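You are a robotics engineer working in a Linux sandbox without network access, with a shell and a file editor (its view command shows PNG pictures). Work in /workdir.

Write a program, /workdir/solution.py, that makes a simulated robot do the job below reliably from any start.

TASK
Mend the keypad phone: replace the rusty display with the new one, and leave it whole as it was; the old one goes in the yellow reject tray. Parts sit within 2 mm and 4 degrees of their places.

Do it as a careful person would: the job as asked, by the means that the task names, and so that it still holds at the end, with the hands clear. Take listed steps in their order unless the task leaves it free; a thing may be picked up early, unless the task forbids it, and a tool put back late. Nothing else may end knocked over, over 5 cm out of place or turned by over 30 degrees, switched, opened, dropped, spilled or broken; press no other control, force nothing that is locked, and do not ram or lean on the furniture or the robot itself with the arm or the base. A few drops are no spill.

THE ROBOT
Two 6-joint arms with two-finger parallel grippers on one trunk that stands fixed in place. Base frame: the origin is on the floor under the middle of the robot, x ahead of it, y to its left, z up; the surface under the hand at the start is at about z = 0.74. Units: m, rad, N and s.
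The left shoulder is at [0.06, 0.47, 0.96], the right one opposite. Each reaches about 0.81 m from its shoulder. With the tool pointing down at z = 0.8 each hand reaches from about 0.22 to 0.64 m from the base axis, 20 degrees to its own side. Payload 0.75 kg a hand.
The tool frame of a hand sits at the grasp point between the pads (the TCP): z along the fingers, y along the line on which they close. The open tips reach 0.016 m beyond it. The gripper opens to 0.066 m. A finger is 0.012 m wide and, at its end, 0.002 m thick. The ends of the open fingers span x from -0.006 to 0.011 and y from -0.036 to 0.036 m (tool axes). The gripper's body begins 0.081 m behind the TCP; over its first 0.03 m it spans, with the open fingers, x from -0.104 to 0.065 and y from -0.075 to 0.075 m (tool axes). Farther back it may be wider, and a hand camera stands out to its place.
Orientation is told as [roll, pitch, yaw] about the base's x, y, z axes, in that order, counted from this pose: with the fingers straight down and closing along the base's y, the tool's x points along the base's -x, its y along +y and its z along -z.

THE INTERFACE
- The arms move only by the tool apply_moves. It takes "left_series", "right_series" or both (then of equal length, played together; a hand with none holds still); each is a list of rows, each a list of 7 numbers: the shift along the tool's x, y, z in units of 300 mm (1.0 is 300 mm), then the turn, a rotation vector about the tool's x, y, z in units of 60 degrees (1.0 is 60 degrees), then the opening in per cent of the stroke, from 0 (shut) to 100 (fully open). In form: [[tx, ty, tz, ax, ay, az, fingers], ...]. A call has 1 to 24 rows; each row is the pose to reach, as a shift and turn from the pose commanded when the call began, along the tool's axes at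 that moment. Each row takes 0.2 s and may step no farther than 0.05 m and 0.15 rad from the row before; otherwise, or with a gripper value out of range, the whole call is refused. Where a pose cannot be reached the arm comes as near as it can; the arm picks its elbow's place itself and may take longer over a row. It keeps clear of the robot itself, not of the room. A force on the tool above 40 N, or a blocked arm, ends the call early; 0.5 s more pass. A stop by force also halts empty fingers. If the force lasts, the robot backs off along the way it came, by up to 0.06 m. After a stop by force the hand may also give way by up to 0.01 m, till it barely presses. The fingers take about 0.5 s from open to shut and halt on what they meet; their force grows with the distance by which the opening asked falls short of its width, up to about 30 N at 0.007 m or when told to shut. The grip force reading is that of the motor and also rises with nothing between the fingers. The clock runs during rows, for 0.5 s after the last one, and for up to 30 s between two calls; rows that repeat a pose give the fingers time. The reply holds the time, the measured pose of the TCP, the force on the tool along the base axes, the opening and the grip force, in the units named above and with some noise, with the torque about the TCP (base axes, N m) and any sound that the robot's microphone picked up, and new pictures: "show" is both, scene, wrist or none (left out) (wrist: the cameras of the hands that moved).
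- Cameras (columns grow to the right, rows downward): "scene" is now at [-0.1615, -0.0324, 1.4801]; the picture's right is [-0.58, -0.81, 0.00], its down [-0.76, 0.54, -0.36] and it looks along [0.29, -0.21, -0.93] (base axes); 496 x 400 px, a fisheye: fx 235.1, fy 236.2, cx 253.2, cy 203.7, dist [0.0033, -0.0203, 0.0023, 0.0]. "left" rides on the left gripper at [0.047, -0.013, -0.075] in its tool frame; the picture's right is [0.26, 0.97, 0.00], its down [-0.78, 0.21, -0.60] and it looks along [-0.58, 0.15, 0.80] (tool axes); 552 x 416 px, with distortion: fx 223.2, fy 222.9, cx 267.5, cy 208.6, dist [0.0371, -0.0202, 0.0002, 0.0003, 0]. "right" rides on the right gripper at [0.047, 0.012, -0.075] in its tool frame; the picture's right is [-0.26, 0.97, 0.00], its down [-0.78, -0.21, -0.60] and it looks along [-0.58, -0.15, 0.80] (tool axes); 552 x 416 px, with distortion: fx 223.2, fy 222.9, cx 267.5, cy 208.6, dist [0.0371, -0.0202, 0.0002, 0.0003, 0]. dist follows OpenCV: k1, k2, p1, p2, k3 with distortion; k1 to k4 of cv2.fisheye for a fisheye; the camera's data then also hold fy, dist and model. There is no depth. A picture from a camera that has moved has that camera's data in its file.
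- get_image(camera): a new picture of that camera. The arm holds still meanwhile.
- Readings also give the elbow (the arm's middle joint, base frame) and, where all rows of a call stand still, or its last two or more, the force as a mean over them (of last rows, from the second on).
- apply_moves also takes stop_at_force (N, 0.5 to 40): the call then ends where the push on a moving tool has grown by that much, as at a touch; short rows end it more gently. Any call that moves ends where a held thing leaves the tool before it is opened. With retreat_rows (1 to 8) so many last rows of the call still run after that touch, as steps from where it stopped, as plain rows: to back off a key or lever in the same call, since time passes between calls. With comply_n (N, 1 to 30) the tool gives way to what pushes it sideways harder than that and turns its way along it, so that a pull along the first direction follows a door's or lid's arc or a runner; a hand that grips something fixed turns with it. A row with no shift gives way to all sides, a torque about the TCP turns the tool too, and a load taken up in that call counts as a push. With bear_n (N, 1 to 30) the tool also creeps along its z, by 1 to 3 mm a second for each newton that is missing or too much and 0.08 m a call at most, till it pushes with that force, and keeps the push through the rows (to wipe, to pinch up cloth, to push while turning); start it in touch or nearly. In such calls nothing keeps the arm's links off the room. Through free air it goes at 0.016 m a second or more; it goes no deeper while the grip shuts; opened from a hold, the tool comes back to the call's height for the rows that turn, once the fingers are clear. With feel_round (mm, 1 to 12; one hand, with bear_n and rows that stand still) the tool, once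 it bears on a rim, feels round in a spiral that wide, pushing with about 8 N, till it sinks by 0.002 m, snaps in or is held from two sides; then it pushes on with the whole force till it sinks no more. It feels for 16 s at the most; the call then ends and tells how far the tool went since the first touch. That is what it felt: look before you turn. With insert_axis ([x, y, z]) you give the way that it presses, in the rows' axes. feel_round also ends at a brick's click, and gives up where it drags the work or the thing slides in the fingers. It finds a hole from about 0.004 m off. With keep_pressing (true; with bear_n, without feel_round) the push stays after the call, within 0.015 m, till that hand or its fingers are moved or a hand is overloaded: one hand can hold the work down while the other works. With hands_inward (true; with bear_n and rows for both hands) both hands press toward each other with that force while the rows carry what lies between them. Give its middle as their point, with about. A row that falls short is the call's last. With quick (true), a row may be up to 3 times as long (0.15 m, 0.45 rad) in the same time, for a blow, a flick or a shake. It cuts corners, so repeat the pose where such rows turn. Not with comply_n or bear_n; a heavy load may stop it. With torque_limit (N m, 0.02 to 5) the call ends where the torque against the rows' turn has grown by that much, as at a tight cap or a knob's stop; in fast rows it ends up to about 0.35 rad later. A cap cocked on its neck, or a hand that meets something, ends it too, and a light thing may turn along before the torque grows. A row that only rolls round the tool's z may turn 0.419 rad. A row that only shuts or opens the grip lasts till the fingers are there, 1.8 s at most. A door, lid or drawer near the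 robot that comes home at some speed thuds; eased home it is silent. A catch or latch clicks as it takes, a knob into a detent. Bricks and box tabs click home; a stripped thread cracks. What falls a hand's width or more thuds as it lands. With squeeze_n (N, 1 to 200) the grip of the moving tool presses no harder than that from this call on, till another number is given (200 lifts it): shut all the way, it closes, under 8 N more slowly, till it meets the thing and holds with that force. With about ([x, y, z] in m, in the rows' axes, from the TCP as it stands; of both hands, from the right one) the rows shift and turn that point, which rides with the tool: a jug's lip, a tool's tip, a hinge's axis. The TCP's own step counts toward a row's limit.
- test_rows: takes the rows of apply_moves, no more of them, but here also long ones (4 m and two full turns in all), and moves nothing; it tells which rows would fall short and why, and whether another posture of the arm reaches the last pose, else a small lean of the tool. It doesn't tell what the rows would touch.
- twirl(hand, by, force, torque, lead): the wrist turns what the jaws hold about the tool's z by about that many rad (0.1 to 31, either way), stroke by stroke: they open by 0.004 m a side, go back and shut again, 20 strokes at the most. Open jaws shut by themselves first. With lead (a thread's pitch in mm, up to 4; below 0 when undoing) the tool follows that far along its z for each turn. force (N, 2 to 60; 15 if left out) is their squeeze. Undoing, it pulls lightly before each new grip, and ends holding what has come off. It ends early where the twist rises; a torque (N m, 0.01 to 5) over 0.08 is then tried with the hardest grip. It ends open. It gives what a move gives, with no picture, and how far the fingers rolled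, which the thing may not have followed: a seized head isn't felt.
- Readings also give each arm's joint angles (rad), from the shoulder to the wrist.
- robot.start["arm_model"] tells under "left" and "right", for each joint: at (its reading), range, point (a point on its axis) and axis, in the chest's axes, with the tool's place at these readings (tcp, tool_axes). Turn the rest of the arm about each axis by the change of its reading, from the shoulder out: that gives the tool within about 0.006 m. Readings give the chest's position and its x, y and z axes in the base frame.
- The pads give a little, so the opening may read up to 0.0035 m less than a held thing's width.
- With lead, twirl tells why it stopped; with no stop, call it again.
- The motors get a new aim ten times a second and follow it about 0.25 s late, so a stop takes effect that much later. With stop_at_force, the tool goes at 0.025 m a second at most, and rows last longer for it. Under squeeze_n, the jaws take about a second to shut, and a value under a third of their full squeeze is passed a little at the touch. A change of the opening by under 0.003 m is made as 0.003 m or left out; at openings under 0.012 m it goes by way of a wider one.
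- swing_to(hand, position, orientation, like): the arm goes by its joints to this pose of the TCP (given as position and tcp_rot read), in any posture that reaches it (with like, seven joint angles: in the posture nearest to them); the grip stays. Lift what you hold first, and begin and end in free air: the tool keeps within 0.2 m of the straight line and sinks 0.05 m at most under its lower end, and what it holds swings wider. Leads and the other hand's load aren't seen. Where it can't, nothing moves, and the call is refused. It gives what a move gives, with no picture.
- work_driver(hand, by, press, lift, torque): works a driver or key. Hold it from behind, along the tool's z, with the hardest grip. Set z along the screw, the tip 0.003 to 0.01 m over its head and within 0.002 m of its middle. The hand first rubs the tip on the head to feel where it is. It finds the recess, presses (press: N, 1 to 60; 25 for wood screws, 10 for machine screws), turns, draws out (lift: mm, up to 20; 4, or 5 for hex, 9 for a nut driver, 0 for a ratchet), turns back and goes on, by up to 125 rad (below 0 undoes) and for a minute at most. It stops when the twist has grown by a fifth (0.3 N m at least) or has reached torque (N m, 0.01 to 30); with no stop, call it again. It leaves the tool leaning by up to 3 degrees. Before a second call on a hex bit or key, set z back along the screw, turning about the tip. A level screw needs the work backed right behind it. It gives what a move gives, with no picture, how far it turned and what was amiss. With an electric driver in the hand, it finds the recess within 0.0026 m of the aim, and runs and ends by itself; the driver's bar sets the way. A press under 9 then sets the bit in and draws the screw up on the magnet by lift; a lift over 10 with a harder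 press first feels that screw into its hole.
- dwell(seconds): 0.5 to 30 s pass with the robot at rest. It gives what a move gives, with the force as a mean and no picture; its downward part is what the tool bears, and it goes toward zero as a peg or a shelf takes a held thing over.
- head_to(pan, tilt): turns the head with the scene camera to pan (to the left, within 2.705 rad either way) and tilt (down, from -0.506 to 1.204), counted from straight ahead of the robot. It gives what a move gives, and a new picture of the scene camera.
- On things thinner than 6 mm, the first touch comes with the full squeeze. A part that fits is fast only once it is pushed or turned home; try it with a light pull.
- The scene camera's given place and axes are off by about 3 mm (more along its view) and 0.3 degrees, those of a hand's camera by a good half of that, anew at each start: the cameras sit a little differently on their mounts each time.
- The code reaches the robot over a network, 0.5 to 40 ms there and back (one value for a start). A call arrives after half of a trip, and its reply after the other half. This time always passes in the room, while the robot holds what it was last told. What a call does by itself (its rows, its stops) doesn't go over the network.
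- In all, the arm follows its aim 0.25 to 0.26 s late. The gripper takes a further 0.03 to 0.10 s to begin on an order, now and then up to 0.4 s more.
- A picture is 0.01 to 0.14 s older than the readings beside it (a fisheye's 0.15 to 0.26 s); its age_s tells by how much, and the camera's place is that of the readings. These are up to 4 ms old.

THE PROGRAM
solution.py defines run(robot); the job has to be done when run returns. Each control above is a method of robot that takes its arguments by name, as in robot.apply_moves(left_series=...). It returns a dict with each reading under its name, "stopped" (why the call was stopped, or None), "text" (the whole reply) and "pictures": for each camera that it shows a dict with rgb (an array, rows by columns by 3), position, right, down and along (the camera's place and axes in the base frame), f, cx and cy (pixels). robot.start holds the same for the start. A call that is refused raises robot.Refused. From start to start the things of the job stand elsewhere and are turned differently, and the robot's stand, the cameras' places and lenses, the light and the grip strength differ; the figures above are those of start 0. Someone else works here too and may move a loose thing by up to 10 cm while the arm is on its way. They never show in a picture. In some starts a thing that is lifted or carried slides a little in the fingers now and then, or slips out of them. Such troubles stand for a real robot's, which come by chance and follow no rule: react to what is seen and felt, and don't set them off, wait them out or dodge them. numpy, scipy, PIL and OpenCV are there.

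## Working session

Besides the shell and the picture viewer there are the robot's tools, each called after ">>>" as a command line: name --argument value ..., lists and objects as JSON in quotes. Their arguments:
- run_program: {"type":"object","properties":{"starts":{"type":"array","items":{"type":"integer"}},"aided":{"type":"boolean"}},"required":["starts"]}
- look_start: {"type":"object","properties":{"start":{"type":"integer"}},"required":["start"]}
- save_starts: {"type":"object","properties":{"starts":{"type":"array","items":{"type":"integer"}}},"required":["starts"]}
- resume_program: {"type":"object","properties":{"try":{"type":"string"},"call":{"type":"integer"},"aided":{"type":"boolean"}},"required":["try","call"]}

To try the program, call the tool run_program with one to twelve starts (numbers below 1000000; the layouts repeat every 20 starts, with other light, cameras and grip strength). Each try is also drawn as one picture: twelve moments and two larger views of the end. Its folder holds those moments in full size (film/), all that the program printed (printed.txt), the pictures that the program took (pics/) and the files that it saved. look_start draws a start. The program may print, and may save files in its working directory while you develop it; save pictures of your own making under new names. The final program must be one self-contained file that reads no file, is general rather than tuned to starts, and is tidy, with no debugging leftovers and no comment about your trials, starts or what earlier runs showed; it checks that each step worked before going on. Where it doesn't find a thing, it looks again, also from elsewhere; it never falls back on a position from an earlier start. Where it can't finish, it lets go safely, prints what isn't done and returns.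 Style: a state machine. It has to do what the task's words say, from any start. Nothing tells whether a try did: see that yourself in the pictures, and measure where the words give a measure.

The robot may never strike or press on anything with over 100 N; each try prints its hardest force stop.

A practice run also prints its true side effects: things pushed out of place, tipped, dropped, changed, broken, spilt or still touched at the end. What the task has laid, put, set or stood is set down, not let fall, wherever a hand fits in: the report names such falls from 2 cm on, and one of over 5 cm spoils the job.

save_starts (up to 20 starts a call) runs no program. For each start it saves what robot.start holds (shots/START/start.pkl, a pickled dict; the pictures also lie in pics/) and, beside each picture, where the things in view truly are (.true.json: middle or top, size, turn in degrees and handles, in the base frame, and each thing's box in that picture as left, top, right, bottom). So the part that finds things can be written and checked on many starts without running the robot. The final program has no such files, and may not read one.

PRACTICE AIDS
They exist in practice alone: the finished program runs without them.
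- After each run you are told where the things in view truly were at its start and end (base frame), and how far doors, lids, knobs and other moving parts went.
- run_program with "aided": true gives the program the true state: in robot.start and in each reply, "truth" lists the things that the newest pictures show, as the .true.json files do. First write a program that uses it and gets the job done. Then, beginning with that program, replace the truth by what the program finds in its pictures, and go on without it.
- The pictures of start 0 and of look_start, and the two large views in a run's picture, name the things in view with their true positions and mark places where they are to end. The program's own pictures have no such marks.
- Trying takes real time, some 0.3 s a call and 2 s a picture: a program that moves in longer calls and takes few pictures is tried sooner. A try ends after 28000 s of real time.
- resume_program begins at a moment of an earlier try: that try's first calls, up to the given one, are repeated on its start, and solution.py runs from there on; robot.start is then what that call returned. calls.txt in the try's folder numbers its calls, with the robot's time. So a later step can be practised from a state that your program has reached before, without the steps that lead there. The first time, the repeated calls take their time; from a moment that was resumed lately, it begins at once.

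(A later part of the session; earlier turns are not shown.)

```bash
cd /workdir; ls; wc -l src/*; cat src/a_base* src/b_shapes*
```

```text
dev
lay.py
pics
runs
shots
solution.py
src
start0
tile.py
   91 src/a_base.py
  147 src/b_shapes.py
  166 src/c_view.py
  244 src/d_arm.py
  216 src/e_things.py
  686 src/f_mender.py
 1550 total
"""Mends the keypad phone: its rusty display is swapped for the new one.

Cover, battery, chassis and board are lifted out and laid on the rails, the rusty
display goes into the reject tray, and the new display and the four parts go back in.
Every thing is located by fitting a model of its edges to the hand cameras' pictures.

Lengths are in mm and angles in rad. A pose is a 4 x 4 matrix. A thing's own frame sits
at the middle of its underside, x along the phone toward its lens, z up. A hand's frame
sits between its fingertips, with the base's axes when the fingers point down.
"""
import re
from collections import namedtuple
from itertools import chain, permutations, product

import cv2
import numpy as np
from numpy.linalg import inv, norm, solve
from scipy.ndimage import gaussian_filter1d
from scipy.spatial.transform import Rotation

TABLE = 740.0                   # height of the table top
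TABLE_EDGE = 238.0              # x from which on there is table


class Trouble(Exception):
    """A step did not work out; it may be tried again."""


# ---------------------------------------------------------------- geometry

def rigid(rotation, position):
    pose = np.eye(4)
    pose[:3, :3], pose[:3, 3] = rotation, position
    return pose


def frame(x=0.0, y=0.0, z=0.0, roll=0.0, pitch=0.0, yaw=0.0):
    return rigid(Rotation.from_euler("xyz", [roll, pitch, yaw]).as_matrix(), [x, y, z])


def from_axes(axes, position):
    """The pose with these roughly orthogonal axes, at a position given in metres."""
    u, _, v = np.linalg.svd(np.transpose(axes))
    return rigid(u @ v, 1000 * np.array(position))


def twist(vector):
    """The pose that shifts by vector[:3] and turns by the rotation vector vector[3:]."""
    return rigid(Rotation.from_rotvec(vector[3:]).as_matrix(), vector[:3])


def offset(origin, pose):
    """Shift and turn that lead from origin to pose, in origin's axes."""
    change = inv(origin) @ pose
    return np.r_[change[:3, 3], Rotation.from_matrix(change[:3, :3]).as_rotvec()]


def error(pose, goal):
    """Shift and turn that lead from pose to goal, in the base's axes."""
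    turn = Rotation.from_matrix(goal[:3, :3] @ pose[:3, :3].T)
    return np.r_[goal[:3, 3] - pose[:3, 3], turn.as_rotvec()]


def apply(pose, points):
    return np.asarray(points) @ pose[:3, :3].T + pose[:3, 3]


def heading(pose):
    return np.arctan2(pose[1, 0], pose[0, 0])


def quarters(angle):
    """The nearest whole number of quarter turns."""
    return np.round(angle / (np.pi / 2)) * np.pi / 2


def slope(pose):
    return np.arccos(np.clip(pose[2, 2], -1, 1))


def flat(pose, z):
    """The level pose at height z with the place and heading of this one."""
    return frame(pose[0, 3], pose[1, 3], z, yaw=heading(pose))


def spread(shift, tilt, turn=None, rise=None):
    """Covariance of a pose from its standard deviations."""
    rise = shift if rise is None else rise
    turn = tilt if turn is None else turn
    return np.diag(np.square([shift, shift, rise, tilt, tilt, turn]))


# ---------------------------------------------------------------- what things look like

# An edge is told by the mix of red, green and blue that is stronger on its inner side.
# At an edge of the kind ANY, any change of colour will do.
BRIGHT, DARK, PALE, RED, NOT_RED, GREEN, BLUE, ORANGE, YELLOW, GREY, ANY = range(11)
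MIXES = np.array([(.33, .34, .33), (-.33, -.34, -.33), (0, .2, .8), (1, -.5, -.5),
                  (-1, .5, .5), (-.8, 1, -.2), (-1, 0, 1), (1, 0, -1), (.5, .5, -1),
                  (-.9, -.3, .6), (0, .2, .8)], np.float32)

# Columns of a table of edge points. FACING is 1 where the point only shows if the side
# face beside it is turned to the camera, -1 where it only shows if it is not, else 0.
POINT, TANGENT, OUTWARD, COLOUR, FACING = slice(0, 3), slice(3, 6), slice(6, 9), 9, 10

# edges: the table of edge points; solids: boxes (x0, x1, y0, y1, z0, z1) that hide things
Shape = namedtuple("Shape", "edges solids")


def line(start, end, outward, colour, pace=2.0, facing=0):
    start, run = np.array(start, float), np.subtract(end, start)
    count = max(1, round(norm(run) / pace))
    points = start + np.outer((np.arange(count) + 0.5) / count, run)
    return np.c_[points, np.tile(np.r_[run / norm(run), outward, colour, facing], (count, 1))]


def ring(x, y, z, radius, colour, count=12):
    angles = (np.arange(count) + 0.5) * 2 * np.pi / count
    outward = np.c_[np.cos(angles), np.sin(angles), np.zeros(count)]
    return np.c_[[x, y, z] + radius * outward, np.cross([0, 0, 1], outward), outward,
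                 np.tile([colour, 0], (count, 1))]


def patch(x0, x1, half, z, colour, corner=1.0, sides="near far left right", **options):
    """The rim of a level rectangle that reaches from -half to half in y."""
    rims = {"near": ((x0, corner - half, z), (x0, half - corner, z), (-1, 0, 0)),
            "far": ((x1, corner - half, z), (x1, half - corner, z), (1, 0, 0)),
            "left": ((x0 + corner, half, z), (x1 - corner, half, z), (0, 1, 0)),
            "right": ((x0 + corner, -half, z), (x1 - corner, -half, z), (0, -1, 0))}
    return np.vstack([line(*rims[side], colour, **options) for side in sides.split()])


def slab(length, width, height, colour, corner, pace):
    """The outline of an upright box: the foot of its seen faces, the top of the others."""
    return np.vstack([patch(-length / 2, length / 2, width / 2, z, colour, corner,
                            pace=pace, facing=facing) for z, facing in ((0, 1), (height, -1))])


def shape(edges, solids=()):
    return Shape(np.vstack(edges), np.reshape(solids, (-1, 6)).astype(float))


# The jig with the phone's front shell and keypad in it; its frame sits on the table.
JIG = shape(
    [slab(176, 84, 6.5, DARK, 7, 2.5),
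     patch(-69.3, -58.4, 17, 29.1, ORANGE), patch(58.4, 69.3, 17, 29.1, ORANGE),
     *(ring(x, y, 6.5, 3.35, BRIGHT) for x in (-76.4, 76.4) for y in (-32.2, 32.2)),
     patch(-46.4, -6.2, 19.1, 32.9, BRIGHT, 4),
     *(ring(-26.24 + 7.01 * i, 12.03 * j, 32.9, 1.43, DARK, 4)
       for i in range(-2, 3) for j in (-1, 0, 1))],
    [(-57, 57, -24, 24, 26, 29.5), (-69, 69, -16.8, 16.8, 7, 28), (70, 96, -9, 9, 18, 38),
     (-87, 87, -41, 41, 0.3, 6.2), (-45.5, -7, -18.3, 18.3, 29, 32.5)])
RAILS = shape(
    [slab(150, 250, 4, GREY, 10, 3.3)],
    [(-74, 74, -124, 124, 0.3, 3.7), (-22, -14, -113, 113, 4, 15), (14, 22, -113, 113, 4, 15)])
TRAY = shape(
    [slab(90, 110, 22, YELLOW, 10, 2)],
    [(-44, 44, -54, 54, 0.5, 3.7), (-44, -42, -54, 54, 4, 21), (42, 44, -54, 54, 4, 21),
     (-44, 44, -54, -52, 4, 21), (-44, 44, 52, 54, 4, 21)])

COVER = shape(
    [slab(116, 50, 15.5, RED, 5, 2), ring(38.4, 0, 15.5, 5.56, NOT_RED, 40)],
    [(-57.5, 57.5, -24.5, 24.5, 0, 15)])
BATTERY = shape(
    [patch(-26.5, 18.2, 17, 5.1, BLUE, sides="near left right"),
     patch(18.2, 26.5, 17, 5.1, ORANGE), patch(-22.1, -13.8, 9.2, 5.1, BRIGHT)],
    [(-26, 26, -16.5, 16.5, 0, 4.8)])
CHASSIS = shape(
    [patch(-56, 56, 23, 5, ANY, 4), patch(-23, -8.8, 15.1, 5, BRIGHT),
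     ring(38.5, 0, 9.15, 4.3, DARK, 24)[np.r_[0:5, 19:24]],
     patch(16, 28.9, 9, 7.8, DARK, 3, sides="far", pace=1)],
    [(-55.5, 55.5, -22.5, 22.5, 0.5, 4.5)])
BOARD = shape(
    [patch(-54, -3, 21, 1, GREEN, sides="near left right"),
     patch(27, 54, 21, 1, GREEN, sides="far left right"),
     patch(-1.85, 26.5, 20.2, 3, PALE), patch(-30, -13.7, 13.1, 2.4, ORANGE)],
    [(-53.5, 53.5, -20.5, 20.5, 0, 0.7), (-1.2, 26, -20, 20, 1, 2.7)])
DISPLAY = shape(
    [patch(-23.1, 23.1, 19.15, 4, PALE, facing=-1), patch(-22.1, 21.35, 17.8, 4, DARK),
     patch(-22, -5.45, 7.95, 4, ORANGE, sides="far left right", pace=1.3),
     patch(-13.45, -8.3, 5, 4.2, DARK, pace=1.3)],
    [(-22.5, 22.5, -18.5, 18.5, 0, 3.5)])

# The same parts overturned, each with its frame rolled over. Their points are sparse, so
# that the upright shape explains more edges wherever its marks show.
COVER_OVER = shape([slab(116, 50, 15.5, RED, 5, 2.7)], COVER.solids)
BATTERY_OVER = shape([slab(53, 34, 5, BLUE, 1, 2)], BATTERY.solids)
CHASSIS_OVER = shape([slab(112, 46, 5, ANY, 4, 3)], CHASSIS.solids)
BOARD_OVER = shape([patch(-54, 54, 21, 3, GREEN, pace=2.5)], [(-53.5, 53.5, -20.5, 20.5, 2, 2.7)])
DISPLAY_OVER = shape(
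    [slab(46.2, 38.3, 4, PALE, 1, 4), patch(-21.6, 21.6, 17.6, 4, DARK, pace=4)], DISPLAY.solids)


def finger_lines(width, side):
    """Tip corners of a finger, and how its near and far outlines run up from them."""
    y = side * width / 2
    return (np.array([-4.67, y + side * 3.89, 0]), np.array([-6.36, side * 11.71, 30]),
            np.array([4.67, y, 0]), np.array([11.0, side * 3.07, 30]))


def finger_hull(width, side):
    """Points whose hull covers a finger as the hand's camera sees it."""
    near, near_run, far, far_run = finger_lines(width, side)
    return [near, far, near + 1.2 * near_run, far + 2.5 * far_run,
            near + (-15, side * 45, 58), near + (-12, side * 110, 58), far + (30, side * 90, 55)]


def hand_points(width):
    """Points on the fingers and the gripper's body that may bump into things."""
    points = [(x, y, 97) for x in (-65, 20, 104) for y in (-75, 0, 75)]
    for side, z in product((-1, 1), (0, 6, 12, 20, 28, 36, 45, 55)):
        near, near_run, far, far_run = finger_lines(width, side)
        near, far = near + z / 30 * near_run, far + z / 30 * far_run
        points += product((near[0], 0, far[0]), (near[1], side * width / 2), (z,))
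    return np.array(points)


def way_in(grasp):
    """The direction from which fingers come to this grasp: square to the part, and between them."""
    return grasp[:3, :3] @ (grasp[2, :3] * (1, 0, 1))


def relief(solids, pose, points):
    """How far each point is over the boxes of a level thing; infinite beside them."""
    local = apply(inv(pose), points)[..., None, :]
    over = np.all((local[..., :2] > solids[:, 0:4:2] - 1) & (local[..., :2] < solids[:, 1:4:2] + 1), -1)
    return np.where(over, local[..., 2] - solids[:, 5], np.inf).min(axis=-1)


def fingers(width):
    edges = []
    for side in (-1, 1):
        near, near_run, far, far_run = finger_lines(width, side)
        edges += [line(far - (1.2, 0, 0), far - (8.2, 0, 0), (0, -side, -1), DARK, 0.9),
                  line(near + 0.08 * near_run, near + near_run, (-1, 0, 0), DARK, 1.5),
                  line(far + 0.08 * far_run, far + far_run, (1, -side, 0), DARK, 1.5)]
    return shape(edges)
```

```bash
cd /workdir; cat src/c_view* src/d_arm*
```

```text
# ---------------------------------------------------------------- seeing

# score: the share of the edge points in view that were found; count: how many were in view;
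# firm: the same share for the body's ends or its sides, whichever did worse
Fit = namedtuple("Fit", "body pose cov score count firm")


class View:
    """One picture and the pose of the camera that took it."""

    def __init__(self, picture, pose):
        self.picture, self.pose = picture, pose
        rgb = picture["rgb"].astype(np.float32)
        self.rgb = rgb * (150 / max(np.percentile(rgb, 75), 40))
        self.hidden = np.zeros(rgb.shape[:2], np.uint8)

    def project(self, points):
        """Pixel coordinates of points in the base frame."""
        picture, k = self.picture, self.picture["dist"]
        local = apply(inv(self.pose), points)
        xy = local[..., :2] / np.maximum(local[..., 2:], 1.0)
        r2 = np.sum(xy ** 2, axis=-1, keepdims=True) + 1e-12
        if picture["model"] == "fisheye":
            angle = np.arctan(np.sqrt(r2))
            xy = xy * angle * np.polyval([*k[::-1], 1], angle ** 2) / np.sqrt(r2)
        else:
            r2, skew = np.minimum(r2, 3.0), np.array([k[3], k[2]])
            gain = np.polyval([k[4], k[1], k[0], 1], r2) + 2 * (xy @ skew)[..., None]
            xy = xy * gain + r2 * skew
        return xy * [picture["f"], picture["fy"]] + [picture["cx"], picture["cy"]]

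    def hide(self, points):
        """Marks what lies behind the hull of these points as hidden."""
        hull = cv2.convexHull(np.clip(self.project(points), -3000, 3000).astype(np.int32))
        cv2.fillConvexPoly(self.hidden, hull, 1)
        cv2.polylines(self.hidden, [hull], True, 1, 9)

    def shows(self, pixels):
        rows, columns = self.hidden.shape
        inside = np.all((pixels > 3) & (pixels < [columns - 4, rows - 4]), axis=-1)
        u, v = np.moveaxis(np.clip(pixels, 0, [columns - 1, rows - 1]).astype(int), -1, 0)
        return inside & (self.hidden[v, u] == 0)

    def sample(self, pixels, blur=0.0):
        rgb = cv2.GaussianBlur(self.rgb, (0, 0), blur) if blur else self.rgb
        return cv2.remap(rgb, pixels.astype(np.float32), None, cv2.INTER_LINEAR,
                         borderMode=cv2.BORDER_REPLICATE)

    def visible(self, body, pose, blockers=()):
        """The edge points of a body that should show; blockers are (solids, pose) pairs."""
        edges, eye = body.edges, self.pose[:3, 3]
        points = apply(pose, edges[:, POINT])
        toward = np.sum(edges[:, OUTWARD] * (apply(inv(pose), eye) - edges[:, POINT]), axis=1)
        keep = self.shows(self.project(points)) & (toward * edges[:, FACING] >= 0)
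        for solids, place in [(body.solids, pose), *blockers]:
            local = apply(inv(place), points)
            ray = apply(inv(place), eye) - local + 1e-9
            for box in solids:
                ends = np.array([(box[0::2] - local) / ray, (box[1::2] - local) / ray])
                enter, leave = ends.min(axis=0).max(axis=1), ends.max(axis=0).min(axis=1)
                keep &= ~((enter < leave) & (leave > 0) & (enter < 1))
        return edges[keep]

    def seek(self, edges, pose, reach):
        """Seeks each edge point across its edge: where it is, the normal, and a weight."""
        pixels = self.project(apply(pose, edges[:, POINT]))
        along, out = (self.project(apply(pose, edges[:, POINT] + 0.1 * edges[:, way])) - pixels
                      for way in (TANGENT, OUTWARD))
        along /= norm(along, axis=1, keepdims=True) + 1e-9
        normal = along[:, ::-1] * [1, -1]
        normal *= np.sign(np.sum(normal * out, axis=1, keepdims=True))
        steps = np.arange(-reach - 2, reach + 2.01, 0.5)
        across = pixels[:, None] + normal[:, None] * steps[:, None]
        profile = np.mean([self.sample(across + k * along[:, None]) for k in (-1.2, 0, 1.2)], 0)
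        fall = -2 * gaussian_filter1d(profile, 1.4, axis=1, order=1, mode="nearest")
        fall = np.where(edges[:, [COLOUR]] == ANY, norm(fall, axis=2) / np.sqrt(3),
                        np.einsum("nsc,nc->ns", fall, MIXES[edges[:, COLOUR].astype(int)]))
        before, here, after = fall[:, :-2], fall[:, 1:-1], fall[:, 2:]
        steps = steps[1:-1]
        peaks = (here >= before) & (here > after) & (here > 2.5) & (np.abs(steps) <= reach)
        merit = peaks * np.sqrt(np.abs(here)) * np.exp(-0.5 * (steps / (0.8 * reach)) ** 2)
        best = np.arange(len(edges)), merit.argmax(axis=1)
        bend = np.minimum(before[best] - 2 * here[best] + after[best], -1e-6)
        shift = steps[best[1]] + 0.5 * np.clip(0.5 * (before - after)[best] / bend, -0.5, 0.5)
        weight = (merit[best] > 0) * np.clip(here[best] / 12, 0.2, 1)
        return pixels + normal * shift[:, None], normal, weight

    def fit(self, body, guess, cov, blockers=(), reach=8.0):
        """The body's most likely pose, given a guess and its covariance (own axes)."""
        change, prior = np.zeros(6), inv(cov)
        probes = np.diag([1e-3] * 3 + [1e-5] * 3)
        for reach in np.geomspace(reach, 2, 3 + int(reach / 3)):
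            edges = self.visible(body, guess @ twist(change), blockers)
            if len(edges) < 15:
                return Fit(body, guess, cov, 0.0, len(edges), 0.0)
            found, normal, weight = self.seek(edges, guess @ twist(change), reach)

            def misses(vector):
                pixels = self.project(apply(guess @ twist(vector), edges[:, POINT]))
                return np.sum((pixels - found) * normal, axis=1)

            miss = misses(change)
            jacobian = np.transpose([(misses(change + p) - miss) / p.sum() for p in probes])
            for scale in np.maximum(reach / np.arange(2, 6), 0.5):
                trust = weight / (1 + (miss / scale) ** 2) ** 2 / max(reach / 3, 1) ** 2
                information = jacobian.T @ (jacobian * trust[:, None]) + prior
                change = change - solve(information, jacobian.T @ (trust * miss) + prior @ change)
                miss = misses(change)
        hits, sides = (np.abs(miss) < 1) & (weight > 0), np.abs(edges[:, OUTWARD][:, :2])
        return Fit(body, guess @ twist(change), inv(information), hits.mean(), len(edges),
                   np.min(hits @ sides / (sides.sum(axis=0) + 5)))

    def laid_on(self, plane, size, cell):
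        """The picture laid on a grid in this pose's x-y plane: colours, and where they hold."""
        steps = cell * np.arange(-size, size + 1)
        grid = np.stack(np.meshgrid(steps, steps, [0], indexing="ij"), axis=-1)[:, :, 0]
        pixels = self.project(apply(plane, grid))
        per_cell = cell * self.picture["f"] / norm((self.pose - plane)[:3, 3])
        return self.sample(pixels, 0.4 * per_cell), self.shows(pixels)

    def sweep(self, body, floor, tilt, radius, cell, swing, count):
        """Tries a tilted body at all places and headings on a floor; gives the best poses."""
        edges = body.edges[body.edges[:, FACING] <= 0]
        edges = edges[::1 + len(edges) // 80]
        points = apply(tilt, [edges[:, POINT] + step for step in
                              (0, 0.1 * edges[:, TANGENT], 0.1 * edges[:, OUTWARD])])
        raised = frame(z=np.median(points[0, :, 2]))
        eye = apply(inv(floor @ raised), self.pose[:3, 3])
        extent = norm(edges[:, :2], axis=1).max()
        inner, margin = int(radius / cell), int(1.2 * extent / cell) + 2
        rgb, valid = self.laid_on(floor @ raised, inner + margin, cell)
        answers = {}
        for colour in set(edges[:, COLOUR]):
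            fall = -np.array(np.gradient(rgb @ MIXES[int(colour)]))
            fall *= valid / (norm(fall, axis=0) + 3)
            for way in range(16):
                match = fall[0] * np.cos(way * np.pi / 8) + fall[1] * np.sin(way * np.pi / 8)
                match = np.maximum(match, -match * (colour == ANY)).astype(np.float32) ** 3
                answers[colour, way] = match + cv2.dilate(match, np.ones((3, 3), np.uint8))
        pace = min(1.5 * cell / extent, 0.15)
        yaws = pace * np.arange(-int(swing / pace), int(swing / pace) + 1)
        size = 2 * inner + 1
        scores = np.zeros((len(yaws), size, size), np.float32)
        for score, yaw in zip(scores, yaws):
            rays = apply(inv(raised) @ frame(yaw=yaw), points) - eye
            spots, along, out = eye[:2] - rays[..., :2] * eye[2] / rays[..., 2:]
            normal = (along - spots)[:, ::-1] * [1, -1]
            normal *= np.sign(np.sum(normal * (out - spots), axis=1, keepdims=True))
            ways = np.rint(np.arctan2(normal[:, 1], normal[:, 0]) * 8 / np.pi).astype(int) % 16
            cells = np.clip(np.rint(spots / cell).astype(int) + margin, 0, 2 * margin)
            for (i, j), colour, way in zip(cells, edges[:, COLOUR], ways):
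                score += answers[colour, way][i:i + size, j:j + size]
        found, near = [], int(0.3 * extent / cell) + 1
        for _ in range(count):
            k, i, j = np.unravel_index(scores.argmax(), scores.shape)
            pose = floor @ frame(cell * (i - inner), cell * (j - inner), yaw=yaws[k]) @ tilt
            found.append((scores[k, i, j] / len(edges), body, pose))
            alike = np.cos(yaws - yaws[k]) > 0
            scores[alike, max(i - near, 0):i + near + 1, max(j - near, 0):j + near + 1] = 0
        return found


def camera_pose(picture):
    return from_axes([picture["right"], picture["down"], picture["along"]], picture["position"])


# ---------------------------------------------------------------- the arms

DOWN = np.diag([-1.0, 1.0, -1.0])               # the tool's axes at zero roll, pitch and yaw
TIPS = rigid(DOWN, (3.4, 0, 16))                # the hand's frame in the tool's
STROKE = 66.0
JOINTS = [0, 1, 3, 4, 5, 6]                     # the readings that belong to real joints
REACH = 588.0                                   # from shoulder to wrist, elbow still bent
BULK = [(-40, 0, 90), (0, -60, 70), (0, 60, 70), (115, 0, 100)]     # of the gripper
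BASE_CORNER = (204, 836)                        # x or z beyond which that clears the robot's base

# A joint comes to rest at its aim plus its sag, less its friction in the way that it moved.
SAG = np.array([0, 42.5, 27, 0, 0, 0]) / 1e6                    # per mm of the hand's lever
FRICTION = np.array([2.6, 4.6, 3.2, 2.8, 3.4, 3]) / 1000        # without any load
SCATTER = np.array([1, 1.5, 1.5, 2, 1.5, 2]) / 1000             # of a joint that turns back
STIFFNESS = np.array([115, 262, 235, 70, 90, 12]) * 1000.0      # N mm per rad
# Errors of a pose that count alike when the hand is steered.
ALIKE = np.array([0.25, 0.25, 0.4, 0.012, 0.012, 0.01])
CUBE = np.array(list(product(np.linspace(-1, 1, 17), repeat=3)))


class Arm:
    """One arm: its kinematics, moves that allow for sag and friction, and its camera."""

    def __init__(self, robot, side, sounds):
        self.robot, self.side, self.sounds = robot, side, sounds
        self.sign = 1 if side == "left" else -1
        self.waiting = frame(350, 170 * self.sign, 890)         # before it meets the other hand
        start, model = robot.start, robot.start["arm_model"][side]
        chest = from_axes(start["chest axes"], start["chest position"])
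        axes = np.array(model["axis"])[JOINTS] @ chest[:3, :3].T
        self.axes = axes / norm(axes, axis=1, keepdims=True)
        self.points = apply(chest, 1000 * np.array(model["point"])[JOINTS])
        self.zero = np.array(model["at"])[JOINTS]
        self.limits = np.array(model["range"])[JOINTS]
        self.rest = chest @ from_axes(model["tool_axes"], model["tcp"]) @ TIPS
        self.trim = np.zeros(6)                 # true joint angles less the readings
        self.levelled = self.squared = False    # whether the trims of tilt and heading are known
        self.bias = np.zeros(6)                 # sag that the last moves showed beyond the usual
        self.way = np.zeros(6)                  # in which each joint last moved
        self.opening = STROKE
        self.read(start)
        self.aim = self.joints - self.give(self.joints)[0]
        self.told_mount = inv(self.pose) @ camera_pose(start["pictures"][side])
        self.mount, self.mount_cov = self.told_mount, spread(2.5, 0.004)

    def forward(self, joints):
        """The hand's pose at these joint angles, and its Jacobian."""
        pose, axes, points = np.eye(4), [], []
        turns = Rotation.from_rotvec(self.axes * (joints - self.zero)[:, None]).as_matrix()
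        for turn, axis, point in zip(turns, self.axes, self.points):
            axes.append(pose[:3, :3] @ axis)
            points.append(apply(pose, point))
            pose = pose @ rigid(turn, point - turn @ point)
        pose = pose @ self.rest
        return pose, np.vstack([np.cross(axes, pose[:3, 3] - points).T, np.transpose(axes)])

    def inverse(self, goal, joints):
        scale = np.array([1, 1, 1, 200, 200, 200])
        for _ in range(40):
            pose, jacobian = self.forward(joints)
            jacobian, miss = jacobian * scale[:, None], error(pose, goal) * scale
            if norm(miss) < 1e-3:
                break
            change = solve(jacobian.T @ jacobian + np.eye(6), jacobian.T @ miss)
            joints = joints + change / max(1, np.abs(change).max() / 0.4)
        return joints

    def give(self, joints):
        """The joints' sag and friction in this posture."""
        sag = -SAG * self.forward(joints)[1][2]
        return sag, FRICTION + 0.48 * np.abs(sag)

    def wrist(self, pose):
        return apply(pose @ inv(self.rest), self.points[4])

    def bearings(self, pose):
        """The heading of the arm's plane, and how far the hand is turned out of it."""
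        plane = np.arctan2(*(self.wrist(pose) - self.points[0])[1::-1])
        return np.array([plane, (heading(pose) - plane + np.pi) % (2 * np.pi) - np.pi])

    def reaches(self, pose):
        return 250 < norm(self.wrist(pose) - self.points[1]) < REACH \
            and abs(self.bearings(pose)[1]) < 2.7 \
            and np.all(np.any(apply(pose, BULK)[:, ::2] > BASE_CORNER, axis=1))

    def distance(self, pose):
        return norm(pose[:2, 3] - self.points[0, :2])

    @property
    def pose(self):
        return self.forward(self.joints + self.trim)[0]

    def read(self, reply):
        def own(name):
            return np.array(reply[f"{self.side}_{name}"])

        turn = Rotation.from_euler("xyz", own("tcp_rot")).as_matrix() @ DOWN
        self.angles = own("joint angles")
        self.joints = self.inverse(rigid(turn, 1000 * own("position")) @ TIPS, self.angles[JOINTS])
        self.width, self.force = 1000 * own("width"), own("force")
        heard = "".join(re.findall("heard:.*", reply.get("text", "")))
        self.sounds += re.findall("snap|pop", heard)

    def picture(self):
        picture = self.robot.get_image(camera=self.side)["pictures"][self.side]
        self.joints = self.inverse(camera_pose(picture) @ inv(self.told_mount), self.joints)
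        return View(picture, self.pose @ self.mount)

    def view(self):
        """A new picture, with the fingers marked as hiding what is behind them."""
        view = self.picture()
        for side in (-1, 1):
            view.hide(apply(self.pose, finger_hull(self.width, side)))
        return view

    def find_fingers(self):
        """Learns how the camera sits on the hand from where it sees the open fingers."""
        view = self.picture()
        fits = [view.fit(fingers(self.width), self.pose @ frame(*shift), self.mount_cov)
                for shift in product((-2, 0, 2), (-2, 0, 2), (0,))]
        best = max(fits, key=lambda fit: fit.score)
        if best.score > 0.6:
            self.mount = inv(best.pose) @ view.pose
        return best.score > 0.6

    def retrim(self, change, seen):
        """Trims the joints so that the hand's pose changes so, but not its place on the table.

        Gives the pose that a thing just seen has then.
        """
        hand = self.pose
        true = change @ hand
        true[:2, 3] = hand[:2, 3]
        self.trim = self.inverse(true, self.joints + self.trim) - self.joints
        return true @ inv(hand) @ seen

    def level(self, seen, height):
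        """Trims the joints by a thing known to lie level at this height."""
        return self.retrim(flat(seen, height) @ inv(seen), seen)

    def square(self, run, before, seen):
        """Trims the hand's heading by how a thing seemed to drift while the hand went this run."""
        self.squared = True
        yaw = np.cross(run, (seen - before)[:3, 3])[2] / norm(run) ** 2
        return self.retrim(frame(yaw=yaw if abs(yaw) < 0.2 else 0), seen)

    def swing(self, goal):
        """A move through free air that also makes the motors' aims known again."""
        joints = self.inverse(goal, self.joints + self.trim) - self.trim
        aim, like = joints - self.give(joints)[0], self.angles.copy()
        like[JOINTS] = aim
        tool = self.forward(aim)[0] @ inv(TIPS)
        self.read(self.robot.swing_to(
            hand=self.side, position=(tool[:3, 3] / 1000).tolist(), like=like.tolist(),
            orientation=Rotation.from_matrix(tool[:3, :3] @ DOWN).as_euler("xyz").tolist()))
        self.aim, self.bias, self.way = aim, np.zeros(6), np.zeros(6)

    def send(self, aims):
        """Gives the motors these aims, one a row."""
        steps = int(np.abs(aims[0] - self.aim).max() / 0.035)
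        aims = [*np.linspace(self.aim, aims[0], steps + 2)[1:-1], *aims]
        for first in range(0, len(aims), 24):
            origin = self.forward(self.aim)[0] @ inv(TIPS)
            rows = [offset(origin, self.forward(aim)[0] @ inv(TIPS)) / np.repeat([300, np.pi / 3], 3)
                    for aim in aims[first:first + 24]]
            series = [[*row.tolist(), float(100 * self.opening / STROKE)] for row in rows]
            reply = self.robot.apply_moves(**{f"{self.side}_series": series})
            self.read(reply)
            self.aim = aims[first:first + 24][-1]
            if reply["stopped"] or "out of reach" in reply["text"]:
                self.aim = self.joints
                raise Trouble(f"the {self.side} arm stopped: {reply['stopped'] or 'out of reach'}")

    def drive(self, path):
        """Leads the joints' readings along a path; learns from where they end."""
        at, aims, moved = self.joints, [], np.zeros(6, bool)
        self.bias = 0.4 * self.bias
        for joints in path:
            moves = np.abs(joints - at) > 3e-4
            self.way = np.where(moves, np.sign(joints - at), self.way)
            moved |= moves
            sag, friction = self.give(joints)
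            lead = self.way * friction * np.where(moved, 1, 0.3) - sag - self.bias
            if not aims:
                aims.append(at + lead - 0.15 * self.way * friction)
            at = np.where(moves, joints, at)
            aims.append(at + lead)
        self.send(aims + aims[-1:])
        self.bias += 0.7 * moved * np.clip(self.joints - at, -0.008, 0.008)

    def move(self, *goals, pace=20.0):
        """Straight moves from goal to goal, pace mm a row."""
        joints, path = self.joints + self.trim, []
        for start, goal in zip((self.pose, *goals), goals):
            shift, yaw = (goal - start)[:3, 3], np.sum(self.bearings(goal) - self.bearings(start))
            tilt = offset(frame(yaw=yaw) @ start, goal) * [0, 0, 0, 1, 1, 1]
            count = int(max(norm(shift) / pace, (abs(yaw) + norm(tilt)) / 0.08)) + 1
            for share in np.arange(1, count + 1) / count:
                pose = frame(yaw=share * yaw) @ start @ twist(share * tilt)
                pose[:3, 3] = start[:3, 3] + share * shift
                stretch = self.wrist(pose) - self.points[1]
                excess = max(norm(stretch) - REACH - 2, 0)
                pose[:3, 3] -= excess * stretch / norm(stretch)
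                joints = self.inverse(pose, joints)
                path.append(joints - self.trim)
        if excess > 20 or np.any((path < self.limits[:, 0]) | (path > self.limits[:, 1])):
            raise Trouble(f"the {self.side} arm does not reach that far")
        self.drive(path)
        if norm((pose - self.pose)[:3, 3]) > 20:
            raise Trouble(f"something holds the {self.side} arm back")

    def steer(self, goal):
        """A small step. The aim is only shifted, as its turns come out too coarse."""
        pose, jacobian = self.forward(self.joints + self.trim)
        aim, aim_jacobian = self.forward(self.aim)
        sag, friction = self.give(self.joints)
        shift, before = np.zeros(3), self.joints
        for size in (10, 2.5, 0.5):
            shifts = shift + size * CUBE
            rest = self.aim + shifts @ inv(aim_jacobian)[:, :3].T + sag + self.bias
            moves = np.clip(before, rest - friction, rest + friction) - before
            cost = norm((moves @ jacobian.T - error(pose, goal)) / ALIKE, axis=1) ** 2
            cost += (moves * self.way < 0) @ norm(jacobian * SCATTER / ALIKE[:, None], axis=0) ** 2
            best = np.argmin(cost + 0.05 * norm(shifts, axis=1) ** 2)
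            shift = shifts[best]
        self.send([self.inverse(frame(*shift) @ aim, self.aim)] * 2)
        moved = np.abs(self.joints - before) > 4e-4
        self.way = np.where(moved, np.sign(self.joints - before), self.way)
        slack = self.joints - self.aim - sag - self.bias
        expected = np.where(moved, -self.way * friction, np.clip(slack, -friction, friction))
        self.bias += 0.6 * np.clip(slack - expected, -0.005, 0.005)

    def push(self, force, rows=2):
        """Bears with this upward force (N) on whatever holds the hand back."""
        load = force * self.forward(self.joints + self.trim)[1][2] / STIFFNESS
        sag, friction = self.give(self.joints)
        self.bias, self.way = np.zeros(6), np.sign(load)
        self.send([self.joints - sag + load + np.clip(3 * load, -friction, friction)] * rows)

    def set_opening(self, opening):
        """Sets the fingers, with the joints bearing on nothing."""
        self.opening = min(opening, STROKE)
        self.push(0, rows=4)
```

```bash
cd /workdir; cat src/e_things*
```

```text
# ---------------------------------------------------------------- things

KEPT, FOUND, SURE = 0.6, 0.7, 0.8   # scores for following a thing, finding it, and trusting it
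LEVEL = np.eye(4)
# By how much a thing may have moved between two pictures.
SMALL_JUMPS = [LEVEL, *(frame(**{axis: sign * size}) for sign in (-1, 1)
                        for axis, size in (("x", 4), ("y", 3), ("yaw", 0.07)))]
WIDE_JUMPS = [frame(x, y) for x, y in product((-8, 0, 8), repeat=2) if x or y]
PUSH_POINTS = (0, -0.5, 0.5, -0.85, 0.85)       # along a side, from its middle


class Thing:
    """Something whose pose is followed from picture to picture."""

    swing = np.pi / 2           # how far it may be turned from a guess and still look different
    doubt = spread(4, 0.05)     # of a pose that a sweep suggests

    def __init__(self, name, body):
        self.name, self.body = name, body
        self.extent = extent = norm(body.edges[:, :2], axis=1).max()
        self.cell = extent / 25
        self.stance = frame(-min(0.45 * extent, 25), 0, min(20 + extent, 100))   # to look from
        self.pose = self.cov = self.sighting = None
        self.score = 0.0
        self.handled = False                            # until then it lies level and upright

    @property
    def lost(self):
        return self.score < KEPT

    @property
    def plain(self):
        """Whether it was seen so well that no other attitude has to be tried."""
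        return self.score > SURE

    def rank(self, view, fits):
        """The fits that may be the thing, the one that explains most edges first."""
        return sorted(fits, key=lambda fit: fit.count * (0.6 - fit.score))

    def take(self, view, fits):
        """Takes the best of these fits if it is good enough."""
        for fit in self.rank(view, [fit for fit in fits if fit.count >= 25 and fit.score >= KEPT]):
            self.body, self.pose, self.cov, self.score = fit[:4]
            self.sighting = inv(view.pose) @ fit.pose
            return True
        self.score = 0.0
        return False

    def attitudes(self, guess):
        """How it may lie near a guess: groups of (body, floor, tilt), the likeliest first."""
        return [[(self.body, flat(guess, TABLE), LEVEL)]]

    def hints(self, view, group, radius, cell, count):
        """The likeliest bodies and poses for a group of attitudes, best first."""
        hits = [hit for attitude in group
                for hit in view.sweep(*attitude, radius, cell, self.swing, count)]
        return [hit[1:] for hit in sorted(hits, key=lambda hit: -hit[0])]

    def search(self, view, guess, blockers, radius=60, attitudes=None):
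        """Finds the thing anywhere round a guess."""
        fits = [view.fit(self.body, guess, self.doubt, blockers, 10)]
        for group in attitudes or self.attitudes(guess):
            fits += [view.fit(body, pose, self.doubt, blockers, 10)
                     for body, pose in self.hints(view, group, radius, self.cell, 2)[:16]]
            good = [fit for fit in fits if fit.score > FOUND and fit.count > 45 and fit.firm > 0.45]
            if self.take(view, good) and self.plain:
                break
        return not self.lost

    def track(self, view, blockers):
        """Finds the thing close to where it should be; one that is out of sight stays put."""
        if len(view.visible(self.body, self.pose, blockers)) < 30:
            return True
        moved = offset(self.sighting, inv(view.pose) @ self.pose)
        way = min(norm(moved[:3]) + 200 * norm(moved[3:]), 100)
        cov = self.cov + spread(0.15 + 0.03 * way, 0.002 + 0.0002 * way)
        fits = [view.fit(self.body, self.pose, cov, blockers, 3 + 0.07 * way)]
        for jumps, enough in ((SMALL_JUMPS, SURE), (WIDE_JUMPS, FOUND)):
            if max(fit.score for fit in fits) < enough:
                others = [view.fit(self.body, self.pose @ jump, cov + spread(2, 0.04), blockers)
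                          for jump in jumps]
                fits += [fit for fit in others if fit.score > fits[0].score + 0.08]
        return self.take(view, fits)


class Part(Thing):
    """A part of the phone.

    faces: its shapes upright and overturned; size: length, width and height; seat: its x and
    z in the jig's frame; hold: x and z of the fingertips in its own frame; play: how much
    wider the fingers come over it; guide: how far over its seat it meets its first guide;
    slot: its x and y on the rails; snaps: whether it has to be pressed home.
    """

    swing = np.pi
    doubt = spread(4, 0.2, 0.05)

    def __init__(self, name, faces, size, seat, hold, play, guide=4, slot=None, snaps=False):
        super().__init__(name, faces[0])
        self.faces, self.size, self.hold, self.play = faces, np.array(size), hold, play
        self.guide, self.snaps = guide, snaps
        self.sunk = min(0.7 * guide, 3.2)               # lower than this, its guides hold it
        self.leeway = 3.1 if snaps else 1.6             # how far off its seat it may seem to be
        self.clear = TABLE + seat[1] + guide + 17       # the height at which it is carried
        self.seat, self.slot = frame(seat[0], 0, seat[1]), slot and frame(*slot, 15)
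        self.corners = np.array(list(product((-0.5, 0.5), (-0.5, 0.5), (0,)))) * size
        self.short = size[0] + play < STROKE            # the fingers can span its length

    @property
    def overturned(self):
        return self.body is self.faces[1]

    @property
    def plain(self):
        return self.score > 0.9 and not self.overturned

    def take(self, view, fits):
        """An overturned part looks the same both ways round; it keeps the heading that it had."""
        before = LEVEL if self.lost or not self.overturned else self.pose
        if super().take(view, fits) and self.overturned and self.pose[:3, 0] @ before[:3, 0] < 0:
            self.pose, self.sighting = (pose @ frame(yaw=np.pi) for pose in (self.pose, self.sighting))
            self.cov = self.cov * np.outer(*[(-1, -1, 1, -1, -1, 1)] * 2)
        return not self.lost

    def roll_over(self):
        """Makes its other face the one that is followed."""
        self.body = self.faces[not self.overturned]
        self.pose = self.pose @ frame(z=self.size[2], roll=np.pi)

    def attitudes(self, guess):
        faces = self.faces if self.handled else self.faces[:1]
        angles = np.outer((-1, 1), (0.45, 0.85, 1.25, 1.55)).ravel()
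        tilts = [frame(roll=angle) for angle in angles]
        tilts += [frame(pitch=angle) for angle in (angles if self.short else (-0.22, 0.22))]
        level = [(z, LEVEL) for z in (0, 15, self.seat[2, 3])]
        leaning = [(3 + apply(tilt, self.corners)[:, 2].max(), tilt) for tilt in tilts]
        return [[(body, flat(guess, TABLE + z), tilt) for z, tilt in group for body in faces]
                for group in (level, leaning)[:len(faces)]]

    def edges_to_push(self):
        """Level directions to push it in, each with points at the top of the side to push on."""
        axes = self.pose[:3, :3].T * self.size[:, None] / 2
        middle, upright = apply(self.pose, (0, 0, self.size[2] / 2)), np.abs(self.pose[2, :3]).argmax()
        top = axes[upright] * np.sign(axes[upright, 2])
        for (along, across), sign in product(permutations({0, 1, 2} - {upright}), (-1, 1)):
            way = sign * axes[along] * (1, 1, 0)
            points = middle + top - sign * axes[along] + np.outer(PUSH_POINTS, axes[across])
            if upright == 2:
                points[:, 2] += 0.4 - relief(self.body.solids, self.pose, points)
            yield way / norm(way), points

    def misfit(self, seat):
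        """How far its corners are off this seat at most, sideways and upward."""
        shifts = apply(inv(seat) @ self.pose, self.corners) - self.corners
        return np.abs(shifts[:, :2]).max(), shifts[:, 2].max()

    def grasp(self, lean, x=None, z=None, roll=0.0, yaw=0.0):
        """The hand's pose in the part's frame, its wrist leaning back by so much."""
        x, z = self.hold if x is None else (x, z)
        middle = frame(yaw=yaw) @ frame(x, 0, self.size[2] / 2, roll)
        z += 4.7 * abs(np.sin(lean)) - self.span(middle) / 2 * abs(np.tan(roll))
        return middle @ frame(z=z - self.size[2] / 2, pitch=-lean)

    def span(self, grasp):
        """Its width between the fingers."""
        return np.abs(grasp[:3, 1]) @ self.size

    def bite(self, grasp):
        """How far the fingertips reach past the top edges of its sides."""
        across = np.r_[np.abs(grasp[:2, 1]).round(), 0]
        edges = grasp[:3, 3] * ((1, 1, 0) - across) + np.outer((-1, 1), across * (self.size / 2 - 0.6))
        pads = edges + np.multiply.outer((-3, 0, 3), (1, 1, 0) - across)[:, None]
        edges[:, 2] = 0.4 - np.minimum(relief(self.body.solids, LEVEL, pads).min(axis=0), 0)
        return apply(inv(grasp), edges)[:, 2].min() + 4.7 * abs(grasp[2, 0])

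    def well_held(self, grasp):
        """Whether the fingers reach far enough down to hold it, yet let it sink into its seat."""
        lowest = apply(grasp, hand_points(self.span(grasp)))[:, 2].min()
        return self.bite(grasp) > 1 and lowest > self.hold[1] - 2.2

    def makeshifts(self, pose):
        """Grasps all round it, each with room beside it for another hand."""
        places = (-9, 9) if self.short else range(-48, 49, 6)
        for yaw in np.arange(0, 4, 1 if self.short else 2) * np.pi / 2:
            tilt = np.arcsin((pose @ frame(yaw=yaw))[2, 1])
            rolls = {np.clip(-share * tilt, -0.4, 0.4).round(1) for share in (0, 0.5, 1)}
            for lean, x, roll in product((0, -0.25, 0.25, -0.5, 0.5), places, rolls):
                yield self.grasp(lean, x, max(self.size[2] - 10, -1.5), roll, yaw)


class Display(Part):
    def __init__(self, name, rusty):
        super().__init__(name, (DISPLAY, DISPLAY_OVER), (46, 38, 4), (21, 29), (0, 1.5), 7, 2.2)
        self.rusty = rusty

    def marks(self, view, pose):
        """Whether the face in this pose shows the orange lead, and whether it shows rust."""
        grid = np.stack(np.meshgrid(np.arange(-20, 21), np.arange(-14, 15), [4]), axis=-1)[:, :, 0]
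        red, green, blue = np.moveaxis(view.sample(view.project(apply(pose, grid))), -1, 0)
        tint = (red - green) / (red + green + blue + 30)
        return np.mean(red > 1.6 * blue + 25) > 0.04, np.std(tint[:, 18:39]) > 0.02

    def rank(self, view, fits):
        """Leaves out the fits of the wrong face, and those on the other display's back."""
        kept, others = [], []
        for fit in super().rank(view, fits):
            lead, rust = self.marks(view, fit.pose)
            if lead != (fit.body is DISPLAY):
                continue
            if lead and rust != self.rusty:
                others.append(fit.pose)
            elif all(norm((fit.pose - pose)[:3, 3]) > 20 for pose in others):
                kept.append(fit)
        return kept
```

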